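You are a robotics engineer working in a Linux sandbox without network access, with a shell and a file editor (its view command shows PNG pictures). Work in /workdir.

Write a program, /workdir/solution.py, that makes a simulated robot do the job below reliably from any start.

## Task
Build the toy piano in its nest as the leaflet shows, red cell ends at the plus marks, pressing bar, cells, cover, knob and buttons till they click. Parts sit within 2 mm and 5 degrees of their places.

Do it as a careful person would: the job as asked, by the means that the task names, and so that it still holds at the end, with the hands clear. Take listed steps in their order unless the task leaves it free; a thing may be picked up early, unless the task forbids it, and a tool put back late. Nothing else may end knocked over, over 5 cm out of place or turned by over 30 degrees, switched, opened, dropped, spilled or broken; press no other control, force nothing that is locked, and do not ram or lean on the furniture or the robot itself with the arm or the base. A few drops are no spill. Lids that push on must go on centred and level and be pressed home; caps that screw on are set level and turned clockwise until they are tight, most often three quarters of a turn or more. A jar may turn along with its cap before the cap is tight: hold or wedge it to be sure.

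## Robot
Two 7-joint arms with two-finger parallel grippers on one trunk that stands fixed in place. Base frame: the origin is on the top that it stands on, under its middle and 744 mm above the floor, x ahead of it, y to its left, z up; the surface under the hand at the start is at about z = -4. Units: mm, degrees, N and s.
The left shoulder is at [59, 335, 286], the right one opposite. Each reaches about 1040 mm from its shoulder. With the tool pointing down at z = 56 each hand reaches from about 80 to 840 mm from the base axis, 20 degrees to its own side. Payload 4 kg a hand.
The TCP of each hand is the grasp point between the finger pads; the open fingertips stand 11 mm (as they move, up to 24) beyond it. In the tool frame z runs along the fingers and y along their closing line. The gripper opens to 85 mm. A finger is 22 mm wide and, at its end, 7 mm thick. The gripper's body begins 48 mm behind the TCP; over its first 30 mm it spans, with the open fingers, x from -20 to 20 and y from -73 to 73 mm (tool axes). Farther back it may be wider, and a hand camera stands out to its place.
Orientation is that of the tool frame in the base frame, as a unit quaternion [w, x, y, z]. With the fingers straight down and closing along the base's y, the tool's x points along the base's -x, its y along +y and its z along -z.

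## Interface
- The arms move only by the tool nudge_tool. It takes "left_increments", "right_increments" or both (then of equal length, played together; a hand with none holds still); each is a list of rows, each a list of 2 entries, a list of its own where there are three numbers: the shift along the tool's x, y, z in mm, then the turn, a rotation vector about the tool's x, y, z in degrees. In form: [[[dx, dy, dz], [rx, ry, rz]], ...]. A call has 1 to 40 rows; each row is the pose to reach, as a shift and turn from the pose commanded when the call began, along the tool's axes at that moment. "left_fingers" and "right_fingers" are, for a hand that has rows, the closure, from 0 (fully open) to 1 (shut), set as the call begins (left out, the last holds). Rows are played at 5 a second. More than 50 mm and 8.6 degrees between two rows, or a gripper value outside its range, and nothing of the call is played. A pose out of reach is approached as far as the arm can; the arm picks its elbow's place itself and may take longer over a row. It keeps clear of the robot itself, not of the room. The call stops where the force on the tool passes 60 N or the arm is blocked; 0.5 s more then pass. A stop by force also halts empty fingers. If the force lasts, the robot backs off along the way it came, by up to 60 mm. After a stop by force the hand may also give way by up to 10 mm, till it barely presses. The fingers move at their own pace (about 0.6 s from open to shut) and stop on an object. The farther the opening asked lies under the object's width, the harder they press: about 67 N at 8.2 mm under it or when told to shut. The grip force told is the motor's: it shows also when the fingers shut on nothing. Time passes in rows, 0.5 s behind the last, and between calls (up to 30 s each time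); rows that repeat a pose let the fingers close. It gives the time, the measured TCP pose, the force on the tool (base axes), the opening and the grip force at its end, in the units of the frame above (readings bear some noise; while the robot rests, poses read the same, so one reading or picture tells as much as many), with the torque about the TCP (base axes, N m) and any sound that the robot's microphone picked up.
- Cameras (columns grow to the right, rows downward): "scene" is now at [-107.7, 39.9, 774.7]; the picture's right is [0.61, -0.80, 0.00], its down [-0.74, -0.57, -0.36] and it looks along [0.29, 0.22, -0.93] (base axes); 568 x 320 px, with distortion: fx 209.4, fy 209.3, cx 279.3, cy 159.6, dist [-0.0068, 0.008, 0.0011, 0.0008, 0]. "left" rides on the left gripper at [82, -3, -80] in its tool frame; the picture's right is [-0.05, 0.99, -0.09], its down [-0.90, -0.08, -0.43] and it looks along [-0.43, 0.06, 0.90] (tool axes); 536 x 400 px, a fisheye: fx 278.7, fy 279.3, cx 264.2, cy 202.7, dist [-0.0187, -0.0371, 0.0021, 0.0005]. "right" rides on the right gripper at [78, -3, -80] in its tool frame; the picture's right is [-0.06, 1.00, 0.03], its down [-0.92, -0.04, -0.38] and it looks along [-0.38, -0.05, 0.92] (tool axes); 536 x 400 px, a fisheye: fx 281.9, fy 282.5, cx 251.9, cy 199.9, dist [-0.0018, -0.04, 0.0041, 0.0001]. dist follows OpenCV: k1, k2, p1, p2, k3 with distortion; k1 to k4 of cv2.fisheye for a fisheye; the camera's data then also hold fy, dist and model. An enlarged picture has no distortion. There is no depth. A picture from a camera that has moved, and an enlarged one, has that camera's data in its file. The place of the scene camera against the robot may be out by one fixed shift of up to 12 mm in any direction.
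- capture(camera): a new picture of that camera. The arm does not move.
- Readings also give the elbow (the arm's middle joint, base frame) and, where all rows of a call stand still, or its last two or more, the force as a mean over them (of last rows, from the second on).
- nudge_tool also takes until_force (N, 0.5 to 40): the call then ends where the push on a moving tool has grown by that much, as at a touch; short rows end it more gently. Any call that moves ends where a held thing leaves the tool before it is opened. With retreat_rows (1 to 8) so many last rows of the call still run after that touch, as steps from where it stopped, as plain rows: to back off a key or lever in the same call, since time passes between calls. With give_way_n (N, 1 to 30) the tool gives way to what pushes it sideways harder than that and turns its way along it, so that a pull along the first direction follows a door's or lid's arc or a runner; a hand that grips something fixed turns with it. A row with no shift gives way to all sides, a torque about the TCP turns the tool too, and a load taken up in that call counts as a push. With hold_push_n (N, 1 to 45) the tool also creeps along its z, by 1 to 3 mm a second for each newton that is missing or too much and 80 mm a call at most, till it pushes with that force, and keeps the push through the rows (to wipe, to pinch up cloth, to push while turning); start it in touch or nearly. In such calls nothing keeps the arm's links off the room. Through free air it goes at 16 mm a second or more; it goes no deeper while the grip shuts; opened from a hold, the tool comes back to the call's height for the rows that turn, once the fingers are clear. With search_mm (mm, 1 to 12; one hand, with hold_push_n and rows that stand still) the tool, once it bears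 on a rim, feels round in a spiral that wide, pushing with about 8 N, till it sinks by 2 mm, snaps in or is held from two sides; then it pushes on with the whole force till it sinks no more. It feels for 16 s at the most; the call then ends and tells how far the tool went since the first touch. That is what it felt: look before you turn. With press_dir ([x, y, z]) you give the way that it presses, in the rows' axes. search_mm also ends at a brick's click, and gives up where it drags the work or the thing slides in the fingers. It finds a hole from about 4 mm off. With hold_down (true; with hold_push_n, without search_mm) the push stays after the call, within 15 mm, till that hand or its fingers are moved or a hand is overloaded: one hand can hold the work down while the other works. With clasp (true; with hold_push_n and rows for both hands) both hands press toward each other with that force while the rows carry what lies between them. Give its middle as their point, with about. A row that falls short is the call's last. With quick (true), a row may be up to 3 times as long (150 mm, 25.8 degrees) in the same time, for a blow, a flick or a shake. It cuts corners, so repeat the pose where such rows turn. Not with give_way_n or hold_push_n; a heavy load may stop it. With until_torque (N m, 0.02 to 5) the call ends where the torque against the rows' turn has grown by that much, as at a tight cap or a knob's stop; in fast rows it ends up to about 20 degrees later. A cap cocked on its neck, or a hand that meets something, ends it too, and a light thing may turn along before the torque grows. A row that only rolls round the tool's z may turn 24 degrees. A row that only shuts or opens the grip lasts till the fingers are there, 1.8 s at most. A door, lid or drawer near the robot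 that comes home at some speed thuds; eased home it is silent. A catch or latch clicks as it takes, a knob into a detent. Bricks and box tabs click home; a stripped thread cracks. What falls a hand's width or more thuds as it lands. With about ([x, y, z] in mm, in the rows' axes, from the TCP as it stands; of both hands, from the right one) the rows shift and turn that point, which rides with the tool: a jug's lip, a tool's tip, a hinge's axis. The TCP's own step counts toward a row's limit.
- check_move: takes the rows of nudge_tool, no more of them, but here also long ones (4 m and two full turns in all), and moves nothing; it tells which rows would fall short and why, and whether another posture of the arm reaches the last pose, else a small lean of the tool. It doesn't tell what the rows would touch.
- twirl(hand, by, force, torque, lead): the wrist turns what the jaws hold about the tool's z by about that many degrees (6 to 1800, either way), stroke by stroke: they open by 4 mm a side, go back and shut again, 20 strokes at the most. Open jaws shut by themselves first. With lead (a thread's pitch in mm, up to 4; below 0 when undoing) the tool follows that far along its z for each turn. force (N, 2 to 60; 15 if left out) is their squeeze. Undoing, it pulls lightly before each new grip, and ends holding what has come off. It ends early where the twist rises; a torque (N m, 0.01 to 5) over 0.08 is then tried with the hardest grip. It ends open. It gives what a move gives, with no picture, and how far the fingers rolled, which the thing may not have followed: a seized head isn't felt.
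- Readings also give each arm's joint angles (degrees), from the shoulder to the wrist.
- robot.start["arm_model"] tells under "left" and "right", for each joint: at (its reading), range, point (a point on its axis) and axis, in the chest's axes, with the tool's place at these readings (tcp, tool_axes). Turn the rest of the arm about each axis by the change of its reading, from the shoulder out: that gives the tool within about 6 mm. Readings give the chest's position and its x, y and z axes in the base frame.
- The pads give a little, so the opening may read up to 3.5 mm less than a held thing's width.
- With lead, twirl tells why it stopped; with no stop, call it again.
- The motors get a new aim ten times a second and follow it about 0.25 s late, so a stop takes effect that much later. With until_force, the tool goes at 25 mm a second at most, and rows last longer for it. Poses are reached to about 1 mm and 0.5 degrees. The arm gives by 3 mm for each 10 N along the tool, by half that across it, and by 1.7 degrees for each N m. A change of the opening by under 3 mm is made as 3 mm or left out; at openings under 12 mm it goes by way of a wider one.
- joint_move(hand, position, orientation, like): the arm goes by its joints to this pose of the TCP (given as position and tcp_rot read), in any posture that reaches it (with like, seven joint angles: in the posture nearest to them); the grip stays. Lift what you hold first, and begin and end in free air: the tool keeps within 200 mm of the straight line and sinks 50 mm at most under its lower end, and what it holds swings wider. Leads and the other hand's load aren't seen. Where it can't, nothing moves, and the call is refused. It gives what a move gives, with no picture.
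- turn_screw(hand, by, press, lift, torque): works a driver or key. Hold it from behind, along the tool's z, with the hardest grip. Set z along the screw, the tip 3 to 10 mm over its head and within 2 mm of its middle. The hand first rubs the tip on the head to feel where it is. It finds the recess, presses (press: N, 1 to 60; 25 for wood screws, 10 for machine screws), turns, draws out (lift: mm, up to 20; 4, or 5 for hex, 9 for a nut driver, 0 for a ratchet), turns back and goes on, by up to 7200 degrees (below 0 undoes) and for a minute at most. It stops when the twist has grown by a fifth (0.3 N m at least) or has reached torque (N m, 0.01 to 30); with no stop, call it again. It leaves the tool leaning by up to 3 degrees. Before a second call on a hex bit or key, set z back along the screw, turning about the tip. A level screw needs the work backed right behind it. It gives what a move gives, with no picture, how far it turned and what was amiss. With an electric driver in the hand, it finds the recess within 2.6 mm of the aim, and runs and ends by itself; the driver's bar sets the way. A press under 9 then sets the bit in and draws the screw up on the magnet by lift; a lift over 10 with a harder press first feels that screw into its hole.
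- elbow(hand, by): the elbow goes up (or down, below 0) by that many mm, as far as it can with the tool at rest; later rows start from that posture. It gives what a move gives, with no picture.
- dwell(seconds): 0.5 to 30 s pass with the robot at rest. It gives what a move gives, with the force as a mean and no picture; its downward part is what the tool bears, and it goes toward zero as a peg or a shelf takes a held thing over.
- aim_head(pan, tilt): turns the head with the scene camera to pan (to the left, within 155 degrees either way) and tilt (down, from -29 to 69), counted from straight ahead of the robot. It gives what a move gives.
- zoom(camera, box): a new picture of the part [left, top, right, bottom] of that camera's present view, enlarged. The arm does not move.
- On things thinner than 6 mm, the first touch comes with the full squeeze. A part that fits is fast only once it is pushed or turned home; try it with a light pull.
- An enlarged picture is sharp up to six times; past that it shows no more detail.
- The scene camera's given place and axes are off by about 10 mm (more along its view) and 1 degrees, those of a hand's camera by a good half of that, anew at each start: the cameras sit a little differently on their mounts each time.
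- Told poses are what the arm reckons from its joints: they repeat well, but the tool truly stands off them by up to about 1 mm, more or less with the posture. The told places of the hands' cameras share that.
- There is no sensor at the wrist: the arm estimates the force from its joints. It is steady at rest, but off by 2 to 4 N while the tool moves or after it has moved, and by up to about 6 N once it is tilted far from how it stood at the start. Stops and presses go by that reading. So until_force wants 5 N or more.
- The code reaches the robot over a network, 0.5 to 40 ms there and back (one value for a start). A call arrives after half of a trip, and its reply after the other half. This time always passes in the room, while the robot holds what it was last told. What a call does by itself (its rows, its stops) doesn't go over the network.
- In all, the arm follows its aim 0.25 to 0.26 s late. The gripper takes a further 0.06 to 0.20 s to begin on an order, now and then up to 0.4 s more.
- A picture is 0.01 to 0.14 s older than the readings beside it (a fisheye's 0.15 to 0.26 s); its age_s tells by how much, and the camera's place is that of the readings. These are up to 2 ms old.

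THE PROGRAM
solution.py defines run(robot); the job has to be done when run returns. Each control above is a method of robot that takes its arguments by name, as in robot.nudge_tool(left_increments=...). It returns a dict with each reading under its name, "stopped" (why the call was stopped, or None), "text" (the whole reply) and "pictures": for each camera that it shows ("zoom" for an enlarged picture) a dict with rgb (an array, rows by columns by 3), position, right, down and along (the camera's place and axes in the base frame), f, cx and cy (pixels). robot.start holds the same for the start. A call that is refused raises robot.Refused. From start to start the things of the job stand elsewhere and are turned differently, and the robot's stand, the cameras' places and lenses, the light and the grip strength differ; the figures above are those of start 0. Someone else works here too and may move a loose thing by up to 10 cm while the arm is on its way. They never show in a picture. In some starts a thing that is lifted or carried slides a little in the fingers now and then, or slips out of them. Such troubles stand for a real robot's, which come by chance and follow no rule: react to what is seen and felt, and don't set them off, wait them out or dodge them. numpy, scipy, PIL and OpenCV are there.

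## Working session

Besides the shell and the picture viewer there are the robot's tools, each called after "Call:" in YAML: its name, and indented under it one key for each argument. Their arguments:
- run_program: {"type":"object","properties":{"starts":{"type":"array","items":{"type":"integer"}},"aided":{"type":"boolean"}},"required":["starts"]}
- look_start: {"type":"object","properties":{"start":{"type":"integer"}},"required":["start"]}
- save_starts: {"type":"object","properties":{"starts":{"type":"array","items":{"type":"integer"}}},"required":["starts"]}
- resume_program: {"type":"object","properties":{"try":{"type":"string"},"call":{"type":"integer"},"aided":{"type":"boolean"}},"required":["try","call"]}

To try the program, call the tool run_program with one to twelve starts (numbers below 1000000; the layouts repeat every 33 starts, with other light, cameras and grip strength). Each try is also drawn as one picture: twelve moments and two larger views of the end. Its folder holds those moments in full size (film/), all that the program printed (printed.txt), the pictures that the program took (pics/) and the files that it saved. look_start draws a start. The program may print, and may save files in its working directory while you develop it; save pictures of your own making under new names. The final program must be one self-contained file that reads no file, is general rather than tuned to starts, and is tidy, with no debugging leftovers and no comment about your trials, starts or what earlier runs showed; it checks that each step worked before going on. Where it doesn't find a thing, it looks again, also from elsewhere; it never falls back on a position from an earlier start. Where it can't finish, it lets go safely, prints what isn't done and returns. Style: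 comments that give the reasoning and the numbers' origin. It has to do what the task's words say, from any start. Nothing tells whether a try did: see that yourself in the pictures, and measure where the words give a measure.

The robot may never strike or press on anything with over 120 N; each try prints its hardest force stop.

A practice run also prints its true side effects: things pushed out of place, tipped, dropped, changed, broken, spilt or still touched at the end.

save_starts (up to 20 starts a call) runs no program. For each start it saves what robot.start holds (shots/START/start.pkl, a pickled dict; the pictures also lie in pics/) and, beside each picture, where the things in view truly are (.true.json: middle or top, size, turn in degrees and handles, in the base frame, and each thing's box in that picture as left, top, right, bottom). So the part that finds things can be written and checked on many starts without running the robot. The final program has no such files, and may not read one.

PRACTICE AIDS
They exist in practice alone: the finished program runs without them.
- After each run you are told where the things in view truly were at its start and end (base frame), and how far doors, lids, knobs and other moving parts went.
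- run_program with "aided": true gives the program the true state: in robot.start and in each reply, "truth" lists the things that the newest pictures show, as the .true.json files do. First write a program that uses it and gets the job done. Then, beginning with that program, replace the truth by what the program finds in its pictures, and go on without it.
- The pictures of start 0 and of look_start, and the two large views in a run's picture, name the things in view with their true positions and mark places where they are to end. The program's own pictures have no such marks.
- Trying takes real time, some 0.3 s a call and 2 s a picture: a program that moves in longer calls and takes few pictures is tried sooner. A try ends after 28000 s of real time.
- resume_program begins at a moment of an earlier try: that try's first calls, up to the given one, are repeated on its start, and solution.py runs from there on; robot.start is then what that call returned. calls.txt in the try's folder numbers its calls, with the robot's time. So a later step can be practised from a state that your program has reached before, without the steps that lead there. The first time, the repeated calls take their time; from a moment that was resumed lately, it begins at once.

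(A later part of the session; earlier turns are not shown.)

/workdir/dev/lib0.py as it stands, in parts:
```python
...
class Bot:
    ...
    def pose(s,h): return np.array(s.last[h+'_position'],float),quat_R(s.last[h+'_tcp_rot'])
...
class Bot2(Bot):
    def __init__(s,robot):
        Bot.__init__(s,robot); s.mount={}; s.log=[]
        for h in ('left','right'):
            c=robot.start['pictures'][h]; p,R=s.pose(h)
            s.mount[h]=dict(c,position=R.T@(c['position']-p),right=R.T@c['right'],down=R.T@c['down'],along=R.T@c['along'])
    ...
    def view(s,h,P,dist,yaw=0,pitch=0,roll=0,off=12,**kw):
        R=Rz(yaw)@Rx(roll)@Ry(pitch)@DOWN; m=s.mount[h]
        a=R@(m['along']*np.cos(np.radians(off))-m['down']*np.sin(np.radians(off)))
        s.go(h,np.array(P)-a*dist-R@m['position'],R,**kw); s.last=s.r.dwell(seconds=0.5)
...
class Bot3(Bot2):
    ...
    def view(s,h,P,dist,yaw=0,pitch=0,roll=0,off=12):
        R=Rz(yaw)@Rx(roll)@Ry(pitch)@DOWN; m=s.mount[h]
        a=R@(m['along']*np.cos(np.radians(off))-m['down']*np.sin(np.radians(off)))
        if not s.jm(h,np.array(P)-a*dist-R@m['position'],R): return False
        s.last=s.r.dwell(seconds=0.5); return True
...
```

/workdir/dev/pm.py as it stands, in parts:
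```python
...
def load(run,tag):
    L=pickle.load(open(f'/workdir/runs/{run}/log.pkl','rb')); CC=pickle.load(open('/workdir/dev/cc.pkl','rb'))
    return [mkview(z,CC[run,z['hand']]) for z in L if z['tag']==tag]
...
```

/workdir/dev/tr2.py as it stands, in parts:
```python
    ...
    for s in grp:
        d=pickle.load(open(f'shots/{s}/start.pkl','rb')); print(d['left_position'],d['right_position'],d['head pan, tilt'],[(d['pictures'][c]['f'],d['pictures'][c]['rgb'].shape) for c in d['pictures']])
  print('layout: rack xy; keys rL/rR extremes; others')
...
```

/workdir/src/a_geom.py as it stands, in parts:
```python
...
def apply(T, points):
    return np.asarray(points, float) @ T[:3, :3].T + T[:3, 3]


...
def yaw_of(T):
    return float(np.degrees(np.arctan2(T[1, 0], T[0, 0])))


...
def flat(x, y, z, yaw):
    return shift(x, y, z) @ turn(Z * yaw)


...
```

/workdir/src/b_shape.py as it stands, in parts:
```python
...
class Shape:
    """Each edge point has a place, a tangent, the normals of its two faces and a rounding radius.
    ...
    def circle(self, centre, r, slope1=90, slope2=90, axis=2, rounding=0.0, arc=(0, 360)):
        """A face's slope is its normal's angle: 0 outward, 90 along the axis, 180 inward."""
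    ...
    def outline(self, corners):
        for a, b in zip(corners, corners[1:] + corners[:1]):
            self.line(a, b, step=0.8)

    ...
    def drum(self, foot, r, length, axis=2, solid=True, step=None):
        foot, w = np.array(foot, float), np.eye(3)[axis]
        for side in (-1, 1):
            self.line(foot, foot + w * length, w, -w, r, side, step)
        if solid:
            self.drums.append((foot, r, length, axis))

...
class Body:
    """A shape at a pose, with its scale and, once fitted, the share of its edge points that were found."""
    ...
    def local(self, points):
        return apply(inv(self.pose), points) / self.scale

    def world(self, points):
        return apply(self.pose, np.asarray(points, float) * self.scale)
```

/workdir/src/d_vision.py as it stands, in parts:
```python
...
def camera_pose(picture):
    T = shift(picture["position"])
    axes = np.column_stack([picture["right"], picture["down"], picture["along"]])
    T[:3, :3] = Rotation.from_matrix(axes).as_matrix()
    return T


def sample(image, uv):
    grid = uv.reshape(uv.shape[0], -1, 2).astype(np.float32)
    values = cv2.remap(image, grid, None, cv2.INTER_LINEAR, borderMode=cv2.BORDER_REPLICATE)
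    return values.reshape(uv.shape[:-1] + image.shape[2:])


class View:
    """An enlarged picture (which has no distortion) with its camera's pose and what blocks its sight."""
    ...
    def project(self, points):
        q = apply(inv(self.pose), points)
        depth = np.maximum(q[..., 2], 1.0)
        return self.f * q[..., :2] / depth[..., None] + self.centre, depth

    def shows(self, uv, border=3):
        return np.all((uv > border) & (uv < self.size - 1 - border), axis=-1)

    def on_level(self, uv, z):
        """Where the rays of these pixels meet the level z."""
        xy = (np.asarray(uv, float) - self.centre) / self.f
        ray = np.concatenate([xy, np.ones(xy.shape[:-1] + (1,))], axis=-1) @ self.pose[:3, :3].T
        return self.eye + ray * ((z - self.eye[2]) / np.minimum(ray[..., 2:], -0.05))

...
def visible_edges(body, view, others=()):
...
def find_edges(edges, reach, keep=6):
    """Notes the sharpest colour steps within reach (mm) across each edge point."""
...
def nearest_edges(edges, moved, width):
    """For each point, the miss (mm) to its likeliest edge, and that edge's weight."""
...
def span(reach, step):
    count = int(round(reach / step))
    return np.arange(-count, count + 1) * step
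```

View /workdir/v/a.png

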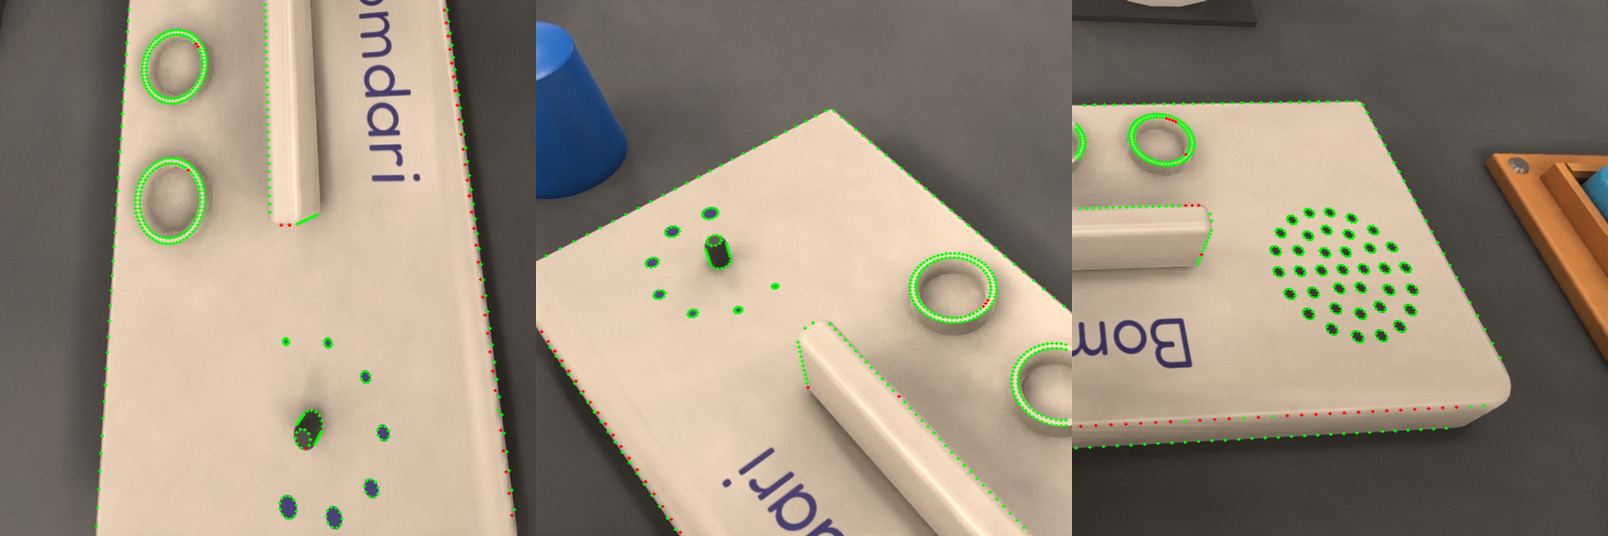

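```bash
cd /workdir && cat > src/c_models.py <<'E'
# ---------------------------------------------------------------------------
# The kit, measured from enlarged pictures at scale 1 (key pitch 28 mm). All its parts
# share one scale. Base frame: origin on the floor under the middle of the row of key
# pins, x to the player's right, y away from the player.
# ---------------------------------------------------------------------------
KEY_X = (np.arange(8) - 3.5) * 28.0
CELL_X = (-36.0, 18.0, 72.0)
SOCKET_X = (-40.0, 0.0, 40.0)
MARK_X, MARK_Y = 17.2, 60.0     # polarity marks, from the middle of their cell's place
FLOOR_HEIGHT = 10.6             # the base's floor above the table


def base_shape():
    s = Shape()

    def blade(x, y, w, length, top):
        s.box((x - w, y - length, 0), (x + w, y + length, top - 2), edges=False)
        s.line((x, y - length, top), (x, y + length, top))
        for a in (-1, 1):
            s.line((x + a * w, y - length, 0), (x + a * w, y + length, 0), X * a, -Z)
            for b in (-1, 1):
                s.line((x + a * w, y + b * length, 0), (x + a * w, y + b * length, top - 2), X * a, Y * b)

    s.box((-108, -5.9, 0), (108, 5.9, 12.8), step=3)
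    for x in KEY_X:
        s.pin(x, 0, 12.8, 25.05, 1.97, 1, 1.8)
    for x in np.arange(-112, 113, 28):
        blade(x, -45, 0.6, 4, 19.7)
    for x in (-100, -56, 0, 56, 100):
        s.box((x - 1.9, -82, 0), (x + 1.9, -62, 2.05))
    for g in (-1, 1):
        s.pin(g * 56, -72, 2, 12.65, 1.97, 1, 1.8)
        for x, y, r, shoulder, tip in ((116, 0, 5, 25.6, 33.1), (118, -26, 4, 14.85, 22.05),
                                       (118, 66, 4, 14.85, 22.05)):
            s.drum((g * x, y, 0), r, shoulder)
            s.circle((g * x, y, shoulder), r, 90, 0)
            s.pin(g * x, y, shoulder, tip, 1.97, 1, 2)
    for x in (-63, -9, 45, 99):
        blade(x, 41, 1, 5, 16.1)
    for middle, g in itertools.product(CELL_X, (-1, 1)):
        x = middle + g * 18
        s.box((x - 2, 33.4, 0), (x + 2, 48.6, 3.8))
        s.box((x - 2, 31.35, 0), (x + 2, 33.4, 12.1))
        s.box((x - 2, 48.6, 0), (x + 2, 50.65, 12.1))
        # Only the stroke that plus and minus share: which is which is read from their colour.
        s.outline([(middle + g * MARK_X + a * 4.9, MARK_Y + b, 0) for a, b in ((1, 1), (-1, 1), (-1, -1), (1, -1))])
    s.circle((-96, 39, 6), 22.8, 90, 0)
    s.circle((-96, 39, 6), 21.3, 90, 180)
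    s.circle((-96, 39, 0), 22.8, -90, 0)
    for lo, hi in (((-128, -99), (-125.3, 75)), ((125.3, -99), (128, 75)),
                   ((-128, -99), (128, -96.6)), ((-128, 72.6), (128, 75))):
        s.box(lo + (0,), hi + (16.2,), edges=False)
    return s


def board_shape():
    s = Shape(1.0)
    s.box((-112.9, -11, 0), (112.9, 11, 1.6), step=3)
    for x in KEY_X:
        s.circle((x, 0, 1.6), 5)
    for x in (-56, 56):
        s.circle((x, 0, 1.6), 2.3, 90, 180)
    return s


def strip_shape(curl=0.0):
    """The rubber strip, with its ends bent up (or down, below 0) by curl degrees."""
    s = Shape(1.0)
    s.box((-110, -8, 0), (110, 8, 2.8), step=2.5)
    s.boxes.clear()
    for x in KEY_X:
        s.circle((x, 0, 8.8), 4.8, 90, 10)
        s.circle((x, 0, 2.8), 6.0, -90, 10)
    for x in (-56, 56):
        s.circle((x, 0, 2.8), 2.35, 90, 180)
    # Under its own weight a beam's slope grows fastest near the middle and levels off outward.
    along = np.linspace(-110, 110, 221)
    slope = np.radians(curl) * np.sign(along) * (1 - (1 - np.abs(along) / 110) ** 3)
    line = np.cumsum(np.column_stack([np.cos(slope), 0 * slope, np.sin(slope)]), axis=0)
    line = (line + line[::-1] * (-1, 1, 1)) / 2
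    line -= line[110]

    def bent(points):
        angle = np.interp(points[:, 0], along, slope)
        spin = Rotation.from_rotvec(-angle[:, None] * Y)
        middle = np.column_stack([np.interp(points[:, 0], along, c) for c in line.T])
        return middle + spin.apply(points * (0, 1, 1)), spin

    s.rows[:, :3], spin = bent(s.rows[:, :3])
    for i in (3, 6, 9):
        s.rows[:, i:i + 3] = spin.apply(s.rows[:, i:i + 3])
    for p in bent(np.outer(np.arange(-100, 101, 20), X))[0]:
        s.box(p + (-10, -8, 1), p + (10, 8, 1.4), edges=False)
    s.drums += [(p, 4.3, 7.3, 2) for p in bent(np.outer(KEY_X, X))[0]]
    return s


def key_shape():
    """Origin under the pin hole; the body lies toward -y."""
    s = Shape(1.0)
    s.box((-12.9, -95, 0), (12.9, -39, 14), 2.0, step=1.5)
    s.box((-4.05, -41, 0), (4.05, -9, 13.75), 0.45)
    s.box((-3.1, -10, 0), (3.1, -3, 8))
    s.step = 0.6
    s.drum((0, 0, 0), 5.95, 8)
    s.circle((0, 0, 8), 5.95, 90, 0, arc=(-55, 235))
    s.circle((0, 0, 0), 5.95, -90, 0, arc=(-55, 235))
    s.circle((0, 0, 8), 2.35, 90, 180)
    return s


def bar_shape():
    s = Shape(0.6)
    s.box((-122, -7, 0), (122, 7, 8), 1.2, step=1.5)
    for x in (-116, 116):
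        s.circle((x, 0, 8), 2.2, 90, 180)
    return s


def speaker_shape():
    s = Shape(1.0)
    s.drum((0, 0, 0), 19.8, 12)
    s.circle((0, 0, 0), 19.8, -90, 0)
    s.circle((0, 0, 12), 19.8, 90, 0)
    return s


def cell_shape():
    """Origin in the middle, the red end toward +x."""
    s = Shape(0.8)
    s.drum((-25.2, 0, 0), 7.13, 49.2, axis=0)
    s.circle((-25.2, 0, 0), 7.13, -90, 0, axis=0, rounding=0.4)
    s.circle((24, 0, 0), 7.13, 90, 0, axis=0, rounding=0.4)
    s.circle((7.9, 0, 0), 7.13, 0, 0, axis=0)
    return s


def cap_shape(r, shoulder, top_r, height):
    """A button or the knob: a drum with a chamfered top."""
    s = Shape(0.7)
    s.drum((0, 0, 0), r, shoulder)
    s.drums.append((np.zeros(3), top_r, height, 2))
    s.circle((0, 0, 0), r, -90, 0)
    s.circle((0, 0, shoulder), r, 40, 0)
    s.circle((0, 0, height), top_r, 40, 90)
    return s


def cover_shape():
    """Origin on the top face."""
    s = Shape(1.2)
    s.box((-127.4, -55, -22), (127.4, 57, 0), edges=False)
    s.line((-127, -55, 0), (127, -55, 0), Z, -Y, step=3)
    for g in (-1, 1):
        s.line((g * 127.4, -55, 0), (g * 127.4, 46, 0), Z, X * g, step=3)
    for r, count in ((0, 1), (7, 6), (14, 12), (21, 18)):
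        for a in np.arange(count) * 2 * np.pi / count:
            s.circle((-91.2 + r * np.cos(a), 16 + r * np.sin(a), 0), 1.65)
    for i in range(7):
        a = np.radians(200 - 37 * i)
        s.circle((94 + 19 * np.cos(a), 8 + 19 * np.sin(a), 0), 0.78 + 0.25 * i)
    s.box((-45, 5, -3), (45, 13.6, 24), edges=False)
    for x in SOCKET_X:
        s.circle((x, -33, 6), 11.85, 90, 0)
        s.circle((x, -33, 6), 10.35, 90, 180)
    s.pin(94, 8, 0, 9, 2.9, 1.95, 2)
    s.circle((94, 8, 0), 2.9, -90, 0)
    return s


def fingertip(opening):
    """How far the tips stand beyond the TCP: the pads swing on links 57.5 mm long."""
    return np.sqrt(57.49 ** 2 - (opening / 2 - 5.6) ** 2) - 33.0


def gripper_shape(opening):
    """The pads (22 x 37.3 x 6.6 mm) with their edges, and rough solids for the rest, in the tool frame."""
    s = Shape(0.8)
    tip = fingertip(opening)
    for g in (-1, 1):
        def slab(half_x, y0, y1, z0, z1):
            a, b = sorted(g * (opening / 2 + y) for y in (y0, y1))
            s.box((-half_x, a, tip - z1), (half_x, b, tip - z0), edges=False)

        slab(10.9, 0, 6.6, 0, 37.3)
        slab(8, 6.6, 14.5, 7, 45)
        slab(19, 1.5, 17, 40, 110)
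        slab(14, 10, 42, 40, 110)
        face, seam, back = (g * (opening / 2 + y) for y in (0, 1.57, 6.6))
        for x, y, n1, n2 in ((10.9, face, X, -g * Y), (10.9, seam, X, X), (10.9, back, X, g * Y),
                             (-10.9, face, -X, -g * Y)):
            s.line((x, y, tip - 37.3), (x, y, tip - 4), n1, n2)
        s.line((-7, face, tip), (7, face, tip), Z, -g * Y, step=0.5)
        s.line((-10.9, face, tip - 37.3), (10.9, face, tip - 37.3), -Z, -g * Y)
        s.line((10.9, face, tip - 37.3), (10.9, back, tip - 37.3), -Z, X, step=0.5)
    s.box((-38, -45, -150), (38, 45, -52), edges=False)
    return s


E
cat > src/e_detect.py <<'E'
# ---------------------------------------------------------------------------
# Finding things roughly: their silhouettes are tried on a picture laid out flat.
# ---------------------------------------------------------------------------
class Plan:
    """A view laid out on the level z, north up being +y, within reach of a middle."""

    def __init__(self, view, z, middle, reach, cell):
        self.view, self.z, self.cell = view, z, cell
        corners = view.on_level(np.array([(0, 0), (1, 0), (0, 1), (1, 1)]) * view.size, z)[:, :2]
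        self.origin = np.maximum(corners.min(0), np.asarray(middle[:2]) - reach)
        end = np.maximum(np.minimum(corners.max(0), np.asarray(middle[:2]) + reach), self.origin + 8 * cell)
        x, y = np.meshgrid(*(np.arange(a, b, cell) for a, b in zip(self.origin, end)))
        self.uv = view.project(np.dstack([x, y, np.full_like(x, z)]))[0]
        self.valid = view.shows(self.uv, 1)

    def lay(self, image):
        return sample(image, self.uv)

    def sources(self, likeness, soft):
        """The divergence of the likeness's gradient, clipped so that every clear edge counts alike.

        Its sum over a silhouette is the length of outline along which likeness falls outward.
        """
        image = cv2.GaussianBlur(self.lay(likeness.astype(np.float32)), (0, 0), 0.9)
        gy, gx = np.gradient(image)
        weight = self.valid / (np.hypot(gx, gy) + soft)
        return -(np.gradient(gx * weight, axis=1) + np.gradient(gy * weight, axis=0)).astype(np.float32)


def solid_corners(shape):
    """For each solid of a shape, points whose hull it is."""
    found = [np.array(list(itertools.product(*zip(lo, hi)))) for lo, hi in shape.boxes]
    t = np.linspace(0, 2 * np.pi, 16, endpoint=False)[:, None]
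    for foot, r, length, axis in shape.drums:
        w, u, v = np.roll(np.eye(3), -axis, axis=0)
        ring = foot + r * (u * np.cos(t) + v * np.sin(t))
        found.append(np.vstack([ring, ring + w * length]))
    return found


def stencil(plan, body, solids, half):
    """The body's silhouette on the plan, in a square around the body's origin."""
    fine = np.zeros((4 * (2 * half + 1),) * 2, np.uint8)
    eye = plan.view.eye
    for corners in solids:
        p = body.world(corners)
        shadow = eye[:2] + (p - eye)[:, :2] * (plan.z - eye[2]) / (p[:, 2:] - eye[2])
        px = ((shadow - body.pose[:2, 3]) / plan.cell + half + 0.5) * 4 - 0.5
        cv2.fillConvexPoly(fine, cv2.convexHull(np.rint(px).astype(np.int32)), 255)
    return cv2.resize(fine, None, fx=0.25, fy=0.25, interpolation=cv2.INTER_AREA).astype(np.float32) / 255


def match_outline(plan, sources, body, reach, yaws, count=1):
    """The best places within reach of the body's for its silhouette, each scored from 0 to 1."""
    solids = solid_corners(body.shape)
    half = int((max(np.linalg.norm(c, axis=1).max() for c in solids) * body.scale + 15) / plan.cell)
    wide = half + int(reach / plan.cell)
    at = np.rint((body.pose[:2, 3] - plan.origin) / plan.cell)
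    window = cv2.warpAffine(sources, np.float32([[1, 0, wide - at[0]], [0, 1, wide - at[1]]]), (2 * wide + 1,) * 2)
    best = best_yaw = -1.0
    for yaw in yaws:
        mask = stencil(plan, replace(body, pose=flat(*body.pose[:3, 3], yaw)), solids, half)
        score = cv2.matchTemplate(window, mask, cv2.TM_CCORR) / np.hypot(*np.gradient(mask)).sum()
        best, best_yaw = np.maximum(best, score), np.where(score > best, yaw, best_yaw)
    found = []
    for _ in range(count):
        _, score, _, peak = cv2.minMaxLoc(best)
        x, y = plan.origin + (at + peak - (wide - half)) * plan.cell
        found.append(replace(body, pose=flat(x, y, body.pose[2, 3], best_yaw[peak[::-1]]), score=score))
        cv2.circle(best, peak, int(20 / plan.cell), -1.0, -1)
    return found


E
cat > dev/lib.py <<'E'
import glob,pickle,sys,time,json
exec(''.join(open(f).read() for f in sorted(glob.glob('/workdir/src/*.py'))))
np.set_printoptions(suppress=True,linewidth=170,precision=2)
def draw(v,bodies,sc=1.0,others=(),flip=True,text=''):
    im=cv2.resize(v.rgb[:,:,::-1],None,fx=sc,fy=sc,interpolation=cv2.INTER_CUBIC if sc>=1 else cv2.INTER_AREA)
    for b in bodies:
        e=visible_edges(b,v,others)
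        if len(e.index)<1: continue
        find_edges(e,1); m,w=nearest_edges(e,np.zeros(len(e.uv)),.2)
        for u,k in zip(e.uv,w): cv2.circle(im,tuple(int(round(((x+.5)*sc-.5)*8)) for x in u),5,(0,255,0) if k>.15 else (0,0,255),-1,cv2.LINE_AA,3)
    if flip: im=im[::-1,::-1].copy()
    cv2.putText(im,text,(3,14),0,0.5,(0,255,255),1); return im
def mont(name,ims,cols):
    ims=list(ims); H=max(i.shape[0] for i in ims);W=max(i.shape[1] for i in ims)
    ims=[cv2.copyMakeBorder(i,0,H-i.shape[0],0,W-i.shape[1],0) for i in ims]
    while len(ims)%cols: ims.append(ims[0]*0)
    cv2.imwrite('/workdir/v/'+name+'.png',np.vstack([np.hstack(ims[i:i+cols]) for i in range(0,len(ims),cols)]))
def truth(s): return json.load(open(f'/workdir/shots/{s%33}/pics/000_scene.true.json'))['things']
SC=np.load('/workdir/dev/scales.npy')
E
cat > dev/t1.py <<'E'
exec(open('/workdir/dev/lib.py').read())
blk=Shape(); blk.box((-128,-99,0),(128,75,16),edges=False); out={}
for s in range(33):
    c=pickle.load(open(f'shots/{s}/start.pkl','rb'))['pictures']['scene']; v=View(c,camera_pose(c)); t=time.time()
    r,g,b=v.smooth.transpose(2,0,1); L=np.clip(((b-r)/(b+r+10)-.1)/.1,0,1)*(g>r)
    T=truth(s); tz=T[-1]['foot_top_z'][0]
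    pl=Plan(v,tz+20,(350,100),500,3); S=pl.sources(L,.08)
    B=match_outline(pl,S,Body(blk,flat(350,100,tz+10,0),SC[s]),420,-90+span(40,2))[0]; out[s]=B.pose
    def rr(p): p=B.world(p); return '%d/%d'%(np.hypot(p[0]-60,p[1]-330),np.hypot(p[0]-60,p[1]+330))
    print(s,'%.2f'%B.score,B.pose[:2,3].round(),round(yaw_of(B.pose)+90),'board',rr((0,-72,0)),'k1',rr((-98,-24,0)),'k4',rr((0,-24,0)),'k8',rr((98,-24,0)),'spk',rr((-96,39,0)),'cov',rr((0,27,0)),'rack',[(B.local(np.array(T[i]['centre']))*SC[s])[:2].round().tolist() for i in(0,11)],'%.1f'%(time.time()-t))
pickle.dump(out,open('dev/nests.pkl','wb'))
E
python3 dev/t1.py
```

```text
0 0.63 [276. 269.] 6 board 158/608 k1 184/719 k4 201/626 k8 259/536 spk 248/742 cov 250/649 rack [[0.0, 136.0], [15.0, 228.0]] 0.1
1 0.40 [318. -43.] 0 board 416/342 k1 361/450 k4 440/370 k8 525/300 spk 406/484 cov 469/404 rack [[-19.0, 104.0], [3.0, 203.0]] 0.1
2 0.63 [303. -85.] -4 board 444/303 k1 390/410 k4 468/330 k8 551/261 spk 433/442 cov 496/362 rack [[13.0, 117.0], [28.0, 211.0]] 0.0
3 0.74 [ 339. -112.] 12 board 501/289 k1 420/389 k4 514/332 k8 611/298 spk 450/438 cov 532/379 rack [[4.0, 105.0], [9.0, 219.0]] 0.0
4 0.70 [366. 176.] -12 board 271/571 k1 307/680 k4 318/583 k8 359/488 spk 371/697 cov 369/600 rack [[-6.0, 121.0], [17.0, 220.0]] 0.0
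5 0.67 [408. 335.] -14 board 282/737 k1 362/836 k4 326/745 k8 313/654 spk 414/848 cov 372/757 rack [[1.0, 105.0], [-15.0, 205.0]] 0.0
6 0.75 [327. -67.] -2 board 439/328 k1 384/439 k4 464/358 k8 550/289 spk 431/475 cov 495/394 rack [[-8.0, 114.0], [11.0, 206.0]] 0.0
7 0.55 [351. 173.] -14 board 265/566 k1 297/665 k4 308/575 k8 344/486 spk 357/678 cov 355/588 rack [[-25.0, 136.0], [-34.0, 218.0]] 0.0
8 0.73 [306. 338.] 2 board 175/688 k1 242/793 k4 222/703 k8 242/614 spk 299/813 cov 272/722 rack [[-2.0, 135.0], [0.0, 242.0]] 0.0
9 0.75 [336. 251.] 2 board 219/613 k1 249/722 k4 264/632 k8 311/544 spk 312/747 cov 313/656 rack [[12.0, 87.0], [29.0, 169.0]] 0.0
10 0.65 [348. 209.] -8 board 247/591 k1 279/692 k4 290/603 k8 328/516 spk 339/709 cov 337/620 rack [[-5.0, 120.0], [-17.0, 209.0]] 0.0
11 0.50 [282. 311.] 4 board 153/653 k1 206/759 k4 199/669 k8 235/581 spk 265/779 cov 248/689 rack [[-5.0, 146.0], [5.0, 229.0]] 0.1
12 0.65 [252. 296.] 6 board 128/630 k1 169/736 k4 172/645 k8 222/556 spk 229/756 cov 220/665 rack [[1.0, 108.0], [4.0, 196.0]] 0.0
13 0.62 [360. 467.] -8 board 273/839 k1 372/940 k4 310/846 k8 267/753 spk 415/950 cov 352/857 rack [[7.0, 98.0], [3.0, 186.0]] 0.0
14 0.69 [303.  53.] -2 board 324/422 k1 287/528 k4 352/442 k8 429/361 spk 339/553 cov 386/467 rack [[18.0, 132.0], [25.0, 247.0]] 0.0
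15 0.68 [342. 179.] -8 board 251/559 k1 275/670 k4 296/573 k8 347/478 spk 340/688 cov 346/592 rack [[-21.0, 130.0], [-14.0, 241.0]] 0.1
16 0.36 [186. 401.] 16 board 79/714 k1 172/817 k4 122/732 k8 132/648 spk 217/840 cov 169/753 rack [[17.0, 151.0], [29.0, 241.0]] 0.0
17 0.59 [ 312. -163.] 10 board 536/236 k1 450/335 k4 546/280 k8 644/253 spk 476/385 cov 562/327 rack [[41.0, 119.0], [48.0, 219.0]] 0.1
18 0.56 [384. 377.] -14 board 266/768 k1 353/864 k4 306/773 k8 282/684 spk 400/872 cov 350/782 rack [[-9.0, 119.0], [10.0, 217.0]] 0.0
19 0.72 [363. 278.] -6 board 239/658 k1 293/760 k4 284/671 k8 305/584 spk 351/777 cov 333/688 rack [[18.0, 100.0], [4.0, 194.0]] 0.1
20 0.73 [414. 359.] -14 board 284/760 k1 379/870 k4 331/769 k8 311/668 spk 433/881 cov 382/781 rack [[-14.0, 122.0], [-26.0, 213.0]] 0.1
21 0.64 [354. 149.] -6 board 280/534 k1 290/645 k4 323/551 k8 380/461 spk 354/667 cov 370/574 rack [[8.0, 108.0], [22.0, 212.0]] 0.1
22 0.75 [318. -61.] -2 board 430/328 k1 376/438 k4 454/357 k8 540/287 spk 421/471 cov 484/391 rack [[3.0, 127.0], [-1.0, 231.0]] 0.1
23 0.70 [300. 299.] 4 board 171/646 k1 219/755 k4 218/663 k8 258/573 spk 280/777 cov 268/685 rack [[22.0, 105.0], [40.0, 207.0]] 0.1
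24 0.74 [ 282. -214.] 2 board 566/186 k1 485/289 k4 579/228 k8 675/201 spk 514/336 cov 597/275 rack [[-12.0, 109.0], [-11.0, 216.0]] 0.1
25 0.56 [282. 383.] 8 board 156/718 k1 235/827 k4 204/736 k8 217/648 spk 291/850 cov 255/758 rack [[20.0, 102.0], [24.0, 208.0]] 0.0
26 0.73 [354. 329.] -6 board 222/702 k1 297/809 k4 270/714 k8 277/621 spk 354/824 cov 320/730 rack [[6.0, 123.0], [8.0, 212.0]] 0.0
27 0.66 [369. 344.] -8 board 242/724 k1 318/825 k4 287/735 k8 283/646 spk 371/839 cov 334/749 rack [[28.0, 105.0], [23.0, 200.0]] 0.0
28 0.74 [ 363. -169.] 14 board 566/272 k1 480/358 k4 576/319 k8 674/308 spk 506/414 cov 592/370 rack [[-35.0, 94.0], [-39.0, 179.0]] 0.0
29 0.49 [222. 428.] 12 board 127/750 k1 219/851 k4 168/766 k8 159/682 spk 263/871 cov 213/785 rack [[18.0, 124.0], [26.0, 223.0]] 0.1
30 0.72 [360. 170.] -8 board 276/559 k1 297/662 k4 318/574 k8 363/488 spk 357/681 cov 364/593 rack [[14.0, 113.0], [19.0, 220.0]] 0.1
31 0.71 [324. 353.] -4 board 196/714 k1 274/817 k4 241/725 k8 244/634 spk 328/832 cov 290/740 rack [[10.0, 141.0], [26.0, 248.0]] 0.0
32 0.52 [294. 413.] 0 board 180/760 k1 278/868 k4 225/771 k8 210/675 spk 328/884 cov 274/787 rack [[0.0, 146.0], [12.0, 248.0]] 0.1
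```

```bash
cd /workdir && ls -la . src dev runs && wc -l src/*.py dev/*.py
```

```text
.:
total 52
drwxr-xr-x  9 agent agent 4096 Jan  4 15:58 .
drwxr-xr-x 22 root  root  4096 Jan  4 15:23 ..
drwxr-xr-x  2 agent agent 4096 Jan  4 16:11 dev
drwxr-xr-x  2 agent agent 4096 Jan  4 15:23 pics
drwxr-xr-x  8 agent agent 4096 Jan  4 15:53 runs
drwxr-xr-x 55 agent agent 4096 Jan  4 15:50 shots
-rw-r--r--  1 agent agent 9185 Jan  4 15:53 solution.py
drwxr-xr-x  2 agent agent 4096 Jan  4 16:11 src
drwxr-xr-x  3 agent agent 4096 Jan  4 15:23 start0
drwxr-xr-x  2 agent agent 4096 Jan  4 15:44 v

dev:
total 140
drwxr-xr-x 2 agent agent  4096 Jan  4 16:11 .
drwxr-xr-x 9 agent agent  4096 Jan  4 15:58 ..
-rw-r--r-- 1 agent agent   308 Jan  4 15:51 b0.pkl
-rw-r--r-- 1 agent agent  1559 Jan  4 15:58 base1.pkl
-rw-r--r-- 1 agent agent 13949 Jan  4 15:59 base2.pkl
-rw-r--r-- 1 agent agent  1559 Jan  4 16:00 base3.pkl
-rw-r--r-- 1 agent agent  1559 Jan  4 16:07 base4.pkl
-rw-r--r-- 1 agent agent   821 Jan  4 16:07 cc.pkl
-rw-r--r-- 1 agent agent   853 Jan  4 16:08 cover.pkl
-rw-r--r-- 1 agent agent   902 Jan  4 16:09 cover2.pkl
-rw-r--r-- 1 agent agent   609 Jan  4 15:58 g1.py
-rw-r--r-- 1 agent agent  1408 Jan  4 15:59 g2.py
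-rw-r--r-- 1 agent agent  1336 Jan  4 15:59 g3.py
-rw-r--r-- 1 agent agent  2188 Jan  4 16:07 g4.py
-rw-r--r-- 1 agent agent  1712 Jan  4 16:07 g5.py
-rw-r--r-- 1 agent agent   841 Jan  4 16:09 g6.py
-rw-r--r-- 1 agent agent  1225 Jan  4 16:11 lib.py
-rw-r--r-- 1 agent agent  6869 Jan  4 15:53 lib0.py
-rw-r--r-- 1 agent agent   498 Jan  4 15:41 mont.py
-rw-r--r-- 1 agent agent  5468 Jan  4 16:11 nests.pkl
-rw-r--r-- 1 agent agent  1289 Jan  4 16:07 parts.pkl
-rw-r--r-- 1 agent agent 10842 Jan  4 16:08 pm.py
-rw-r--r-- 1 agent agent   392 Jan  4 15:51 scales.npy
-rw-r--r-- 1 agent agent   711 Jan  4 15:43 show.py
-rw-r--r-- 1 agent agent   975 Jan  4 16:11 t1.py
-rw-r--r-- 1 agent agent   663 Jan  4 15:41 tr.py
-rw-r--r-- 1 agent agent  1060 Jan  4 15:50 tr2.py
-rw-r--r-- 1 agent agent  3275 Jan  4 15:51 tri.py

runs:
total 32
drwxr-xr-x 8 agent agent 4096 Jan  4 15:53 .
drwxr-xr-x 9 agent agent 4096 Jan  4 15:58 ..
drwxr-xr-x 3 agent agent 4096 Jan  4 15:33 002_start0
drwxr-xr-x 4 agent agent 4096 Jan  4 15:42 004_start2
drwxr-xr-x 4 agent agent 4096 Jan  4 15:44 005_start2
drwxr-xr-x 4 agent agent 4096 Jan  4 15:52 007_start2
drwxr-xr-x 4 agent agent 4096 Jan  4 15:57 008_start34
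drwxr-xr-x 4 agent agent 4096 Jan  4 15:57 008_start67

src:
total 44
drwxr-xr-x 2 agent agent 4096 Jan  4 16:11 .
drwxr-xr-x 9 agent agent 4096 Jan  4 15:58 ..
-rw-r--r-- 1 agent agent 1613 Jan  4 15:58 a_geom.py
-rw-r--r-- 1 agent agent 5783 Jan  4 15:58 b_shape.py
-rw-r--r-- 1 agent agent 7886 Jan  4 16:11 c_models.py
-rw-r--r-- 1 agent agent 8488 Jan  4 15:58 d_vision.py
-rw-r--r-- 1 agent agent 3820 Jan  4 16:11 e_detect.py
   72 src/a_geom.py
  119 src/b_shape.py
  199 src/c_models.py
  183 src/d_vision.py
   73 src/e_detect.py
   10 dev/g1.py
   17 dev/g2.py
   19 dev/g3.py
   39 dev/g4.py
   21 dev/g5.py
    7 dev/g6.py
   19 dev/lib.py
  117 dev/lib0.py
   12 dev/mont.py
  174 dev/pm.py
   15 dev/show.py
   11 dev/t1.py
   14 dev/tr.py
   16 dev/tr2.py
   46 dev/tri.py
 1183 total
```

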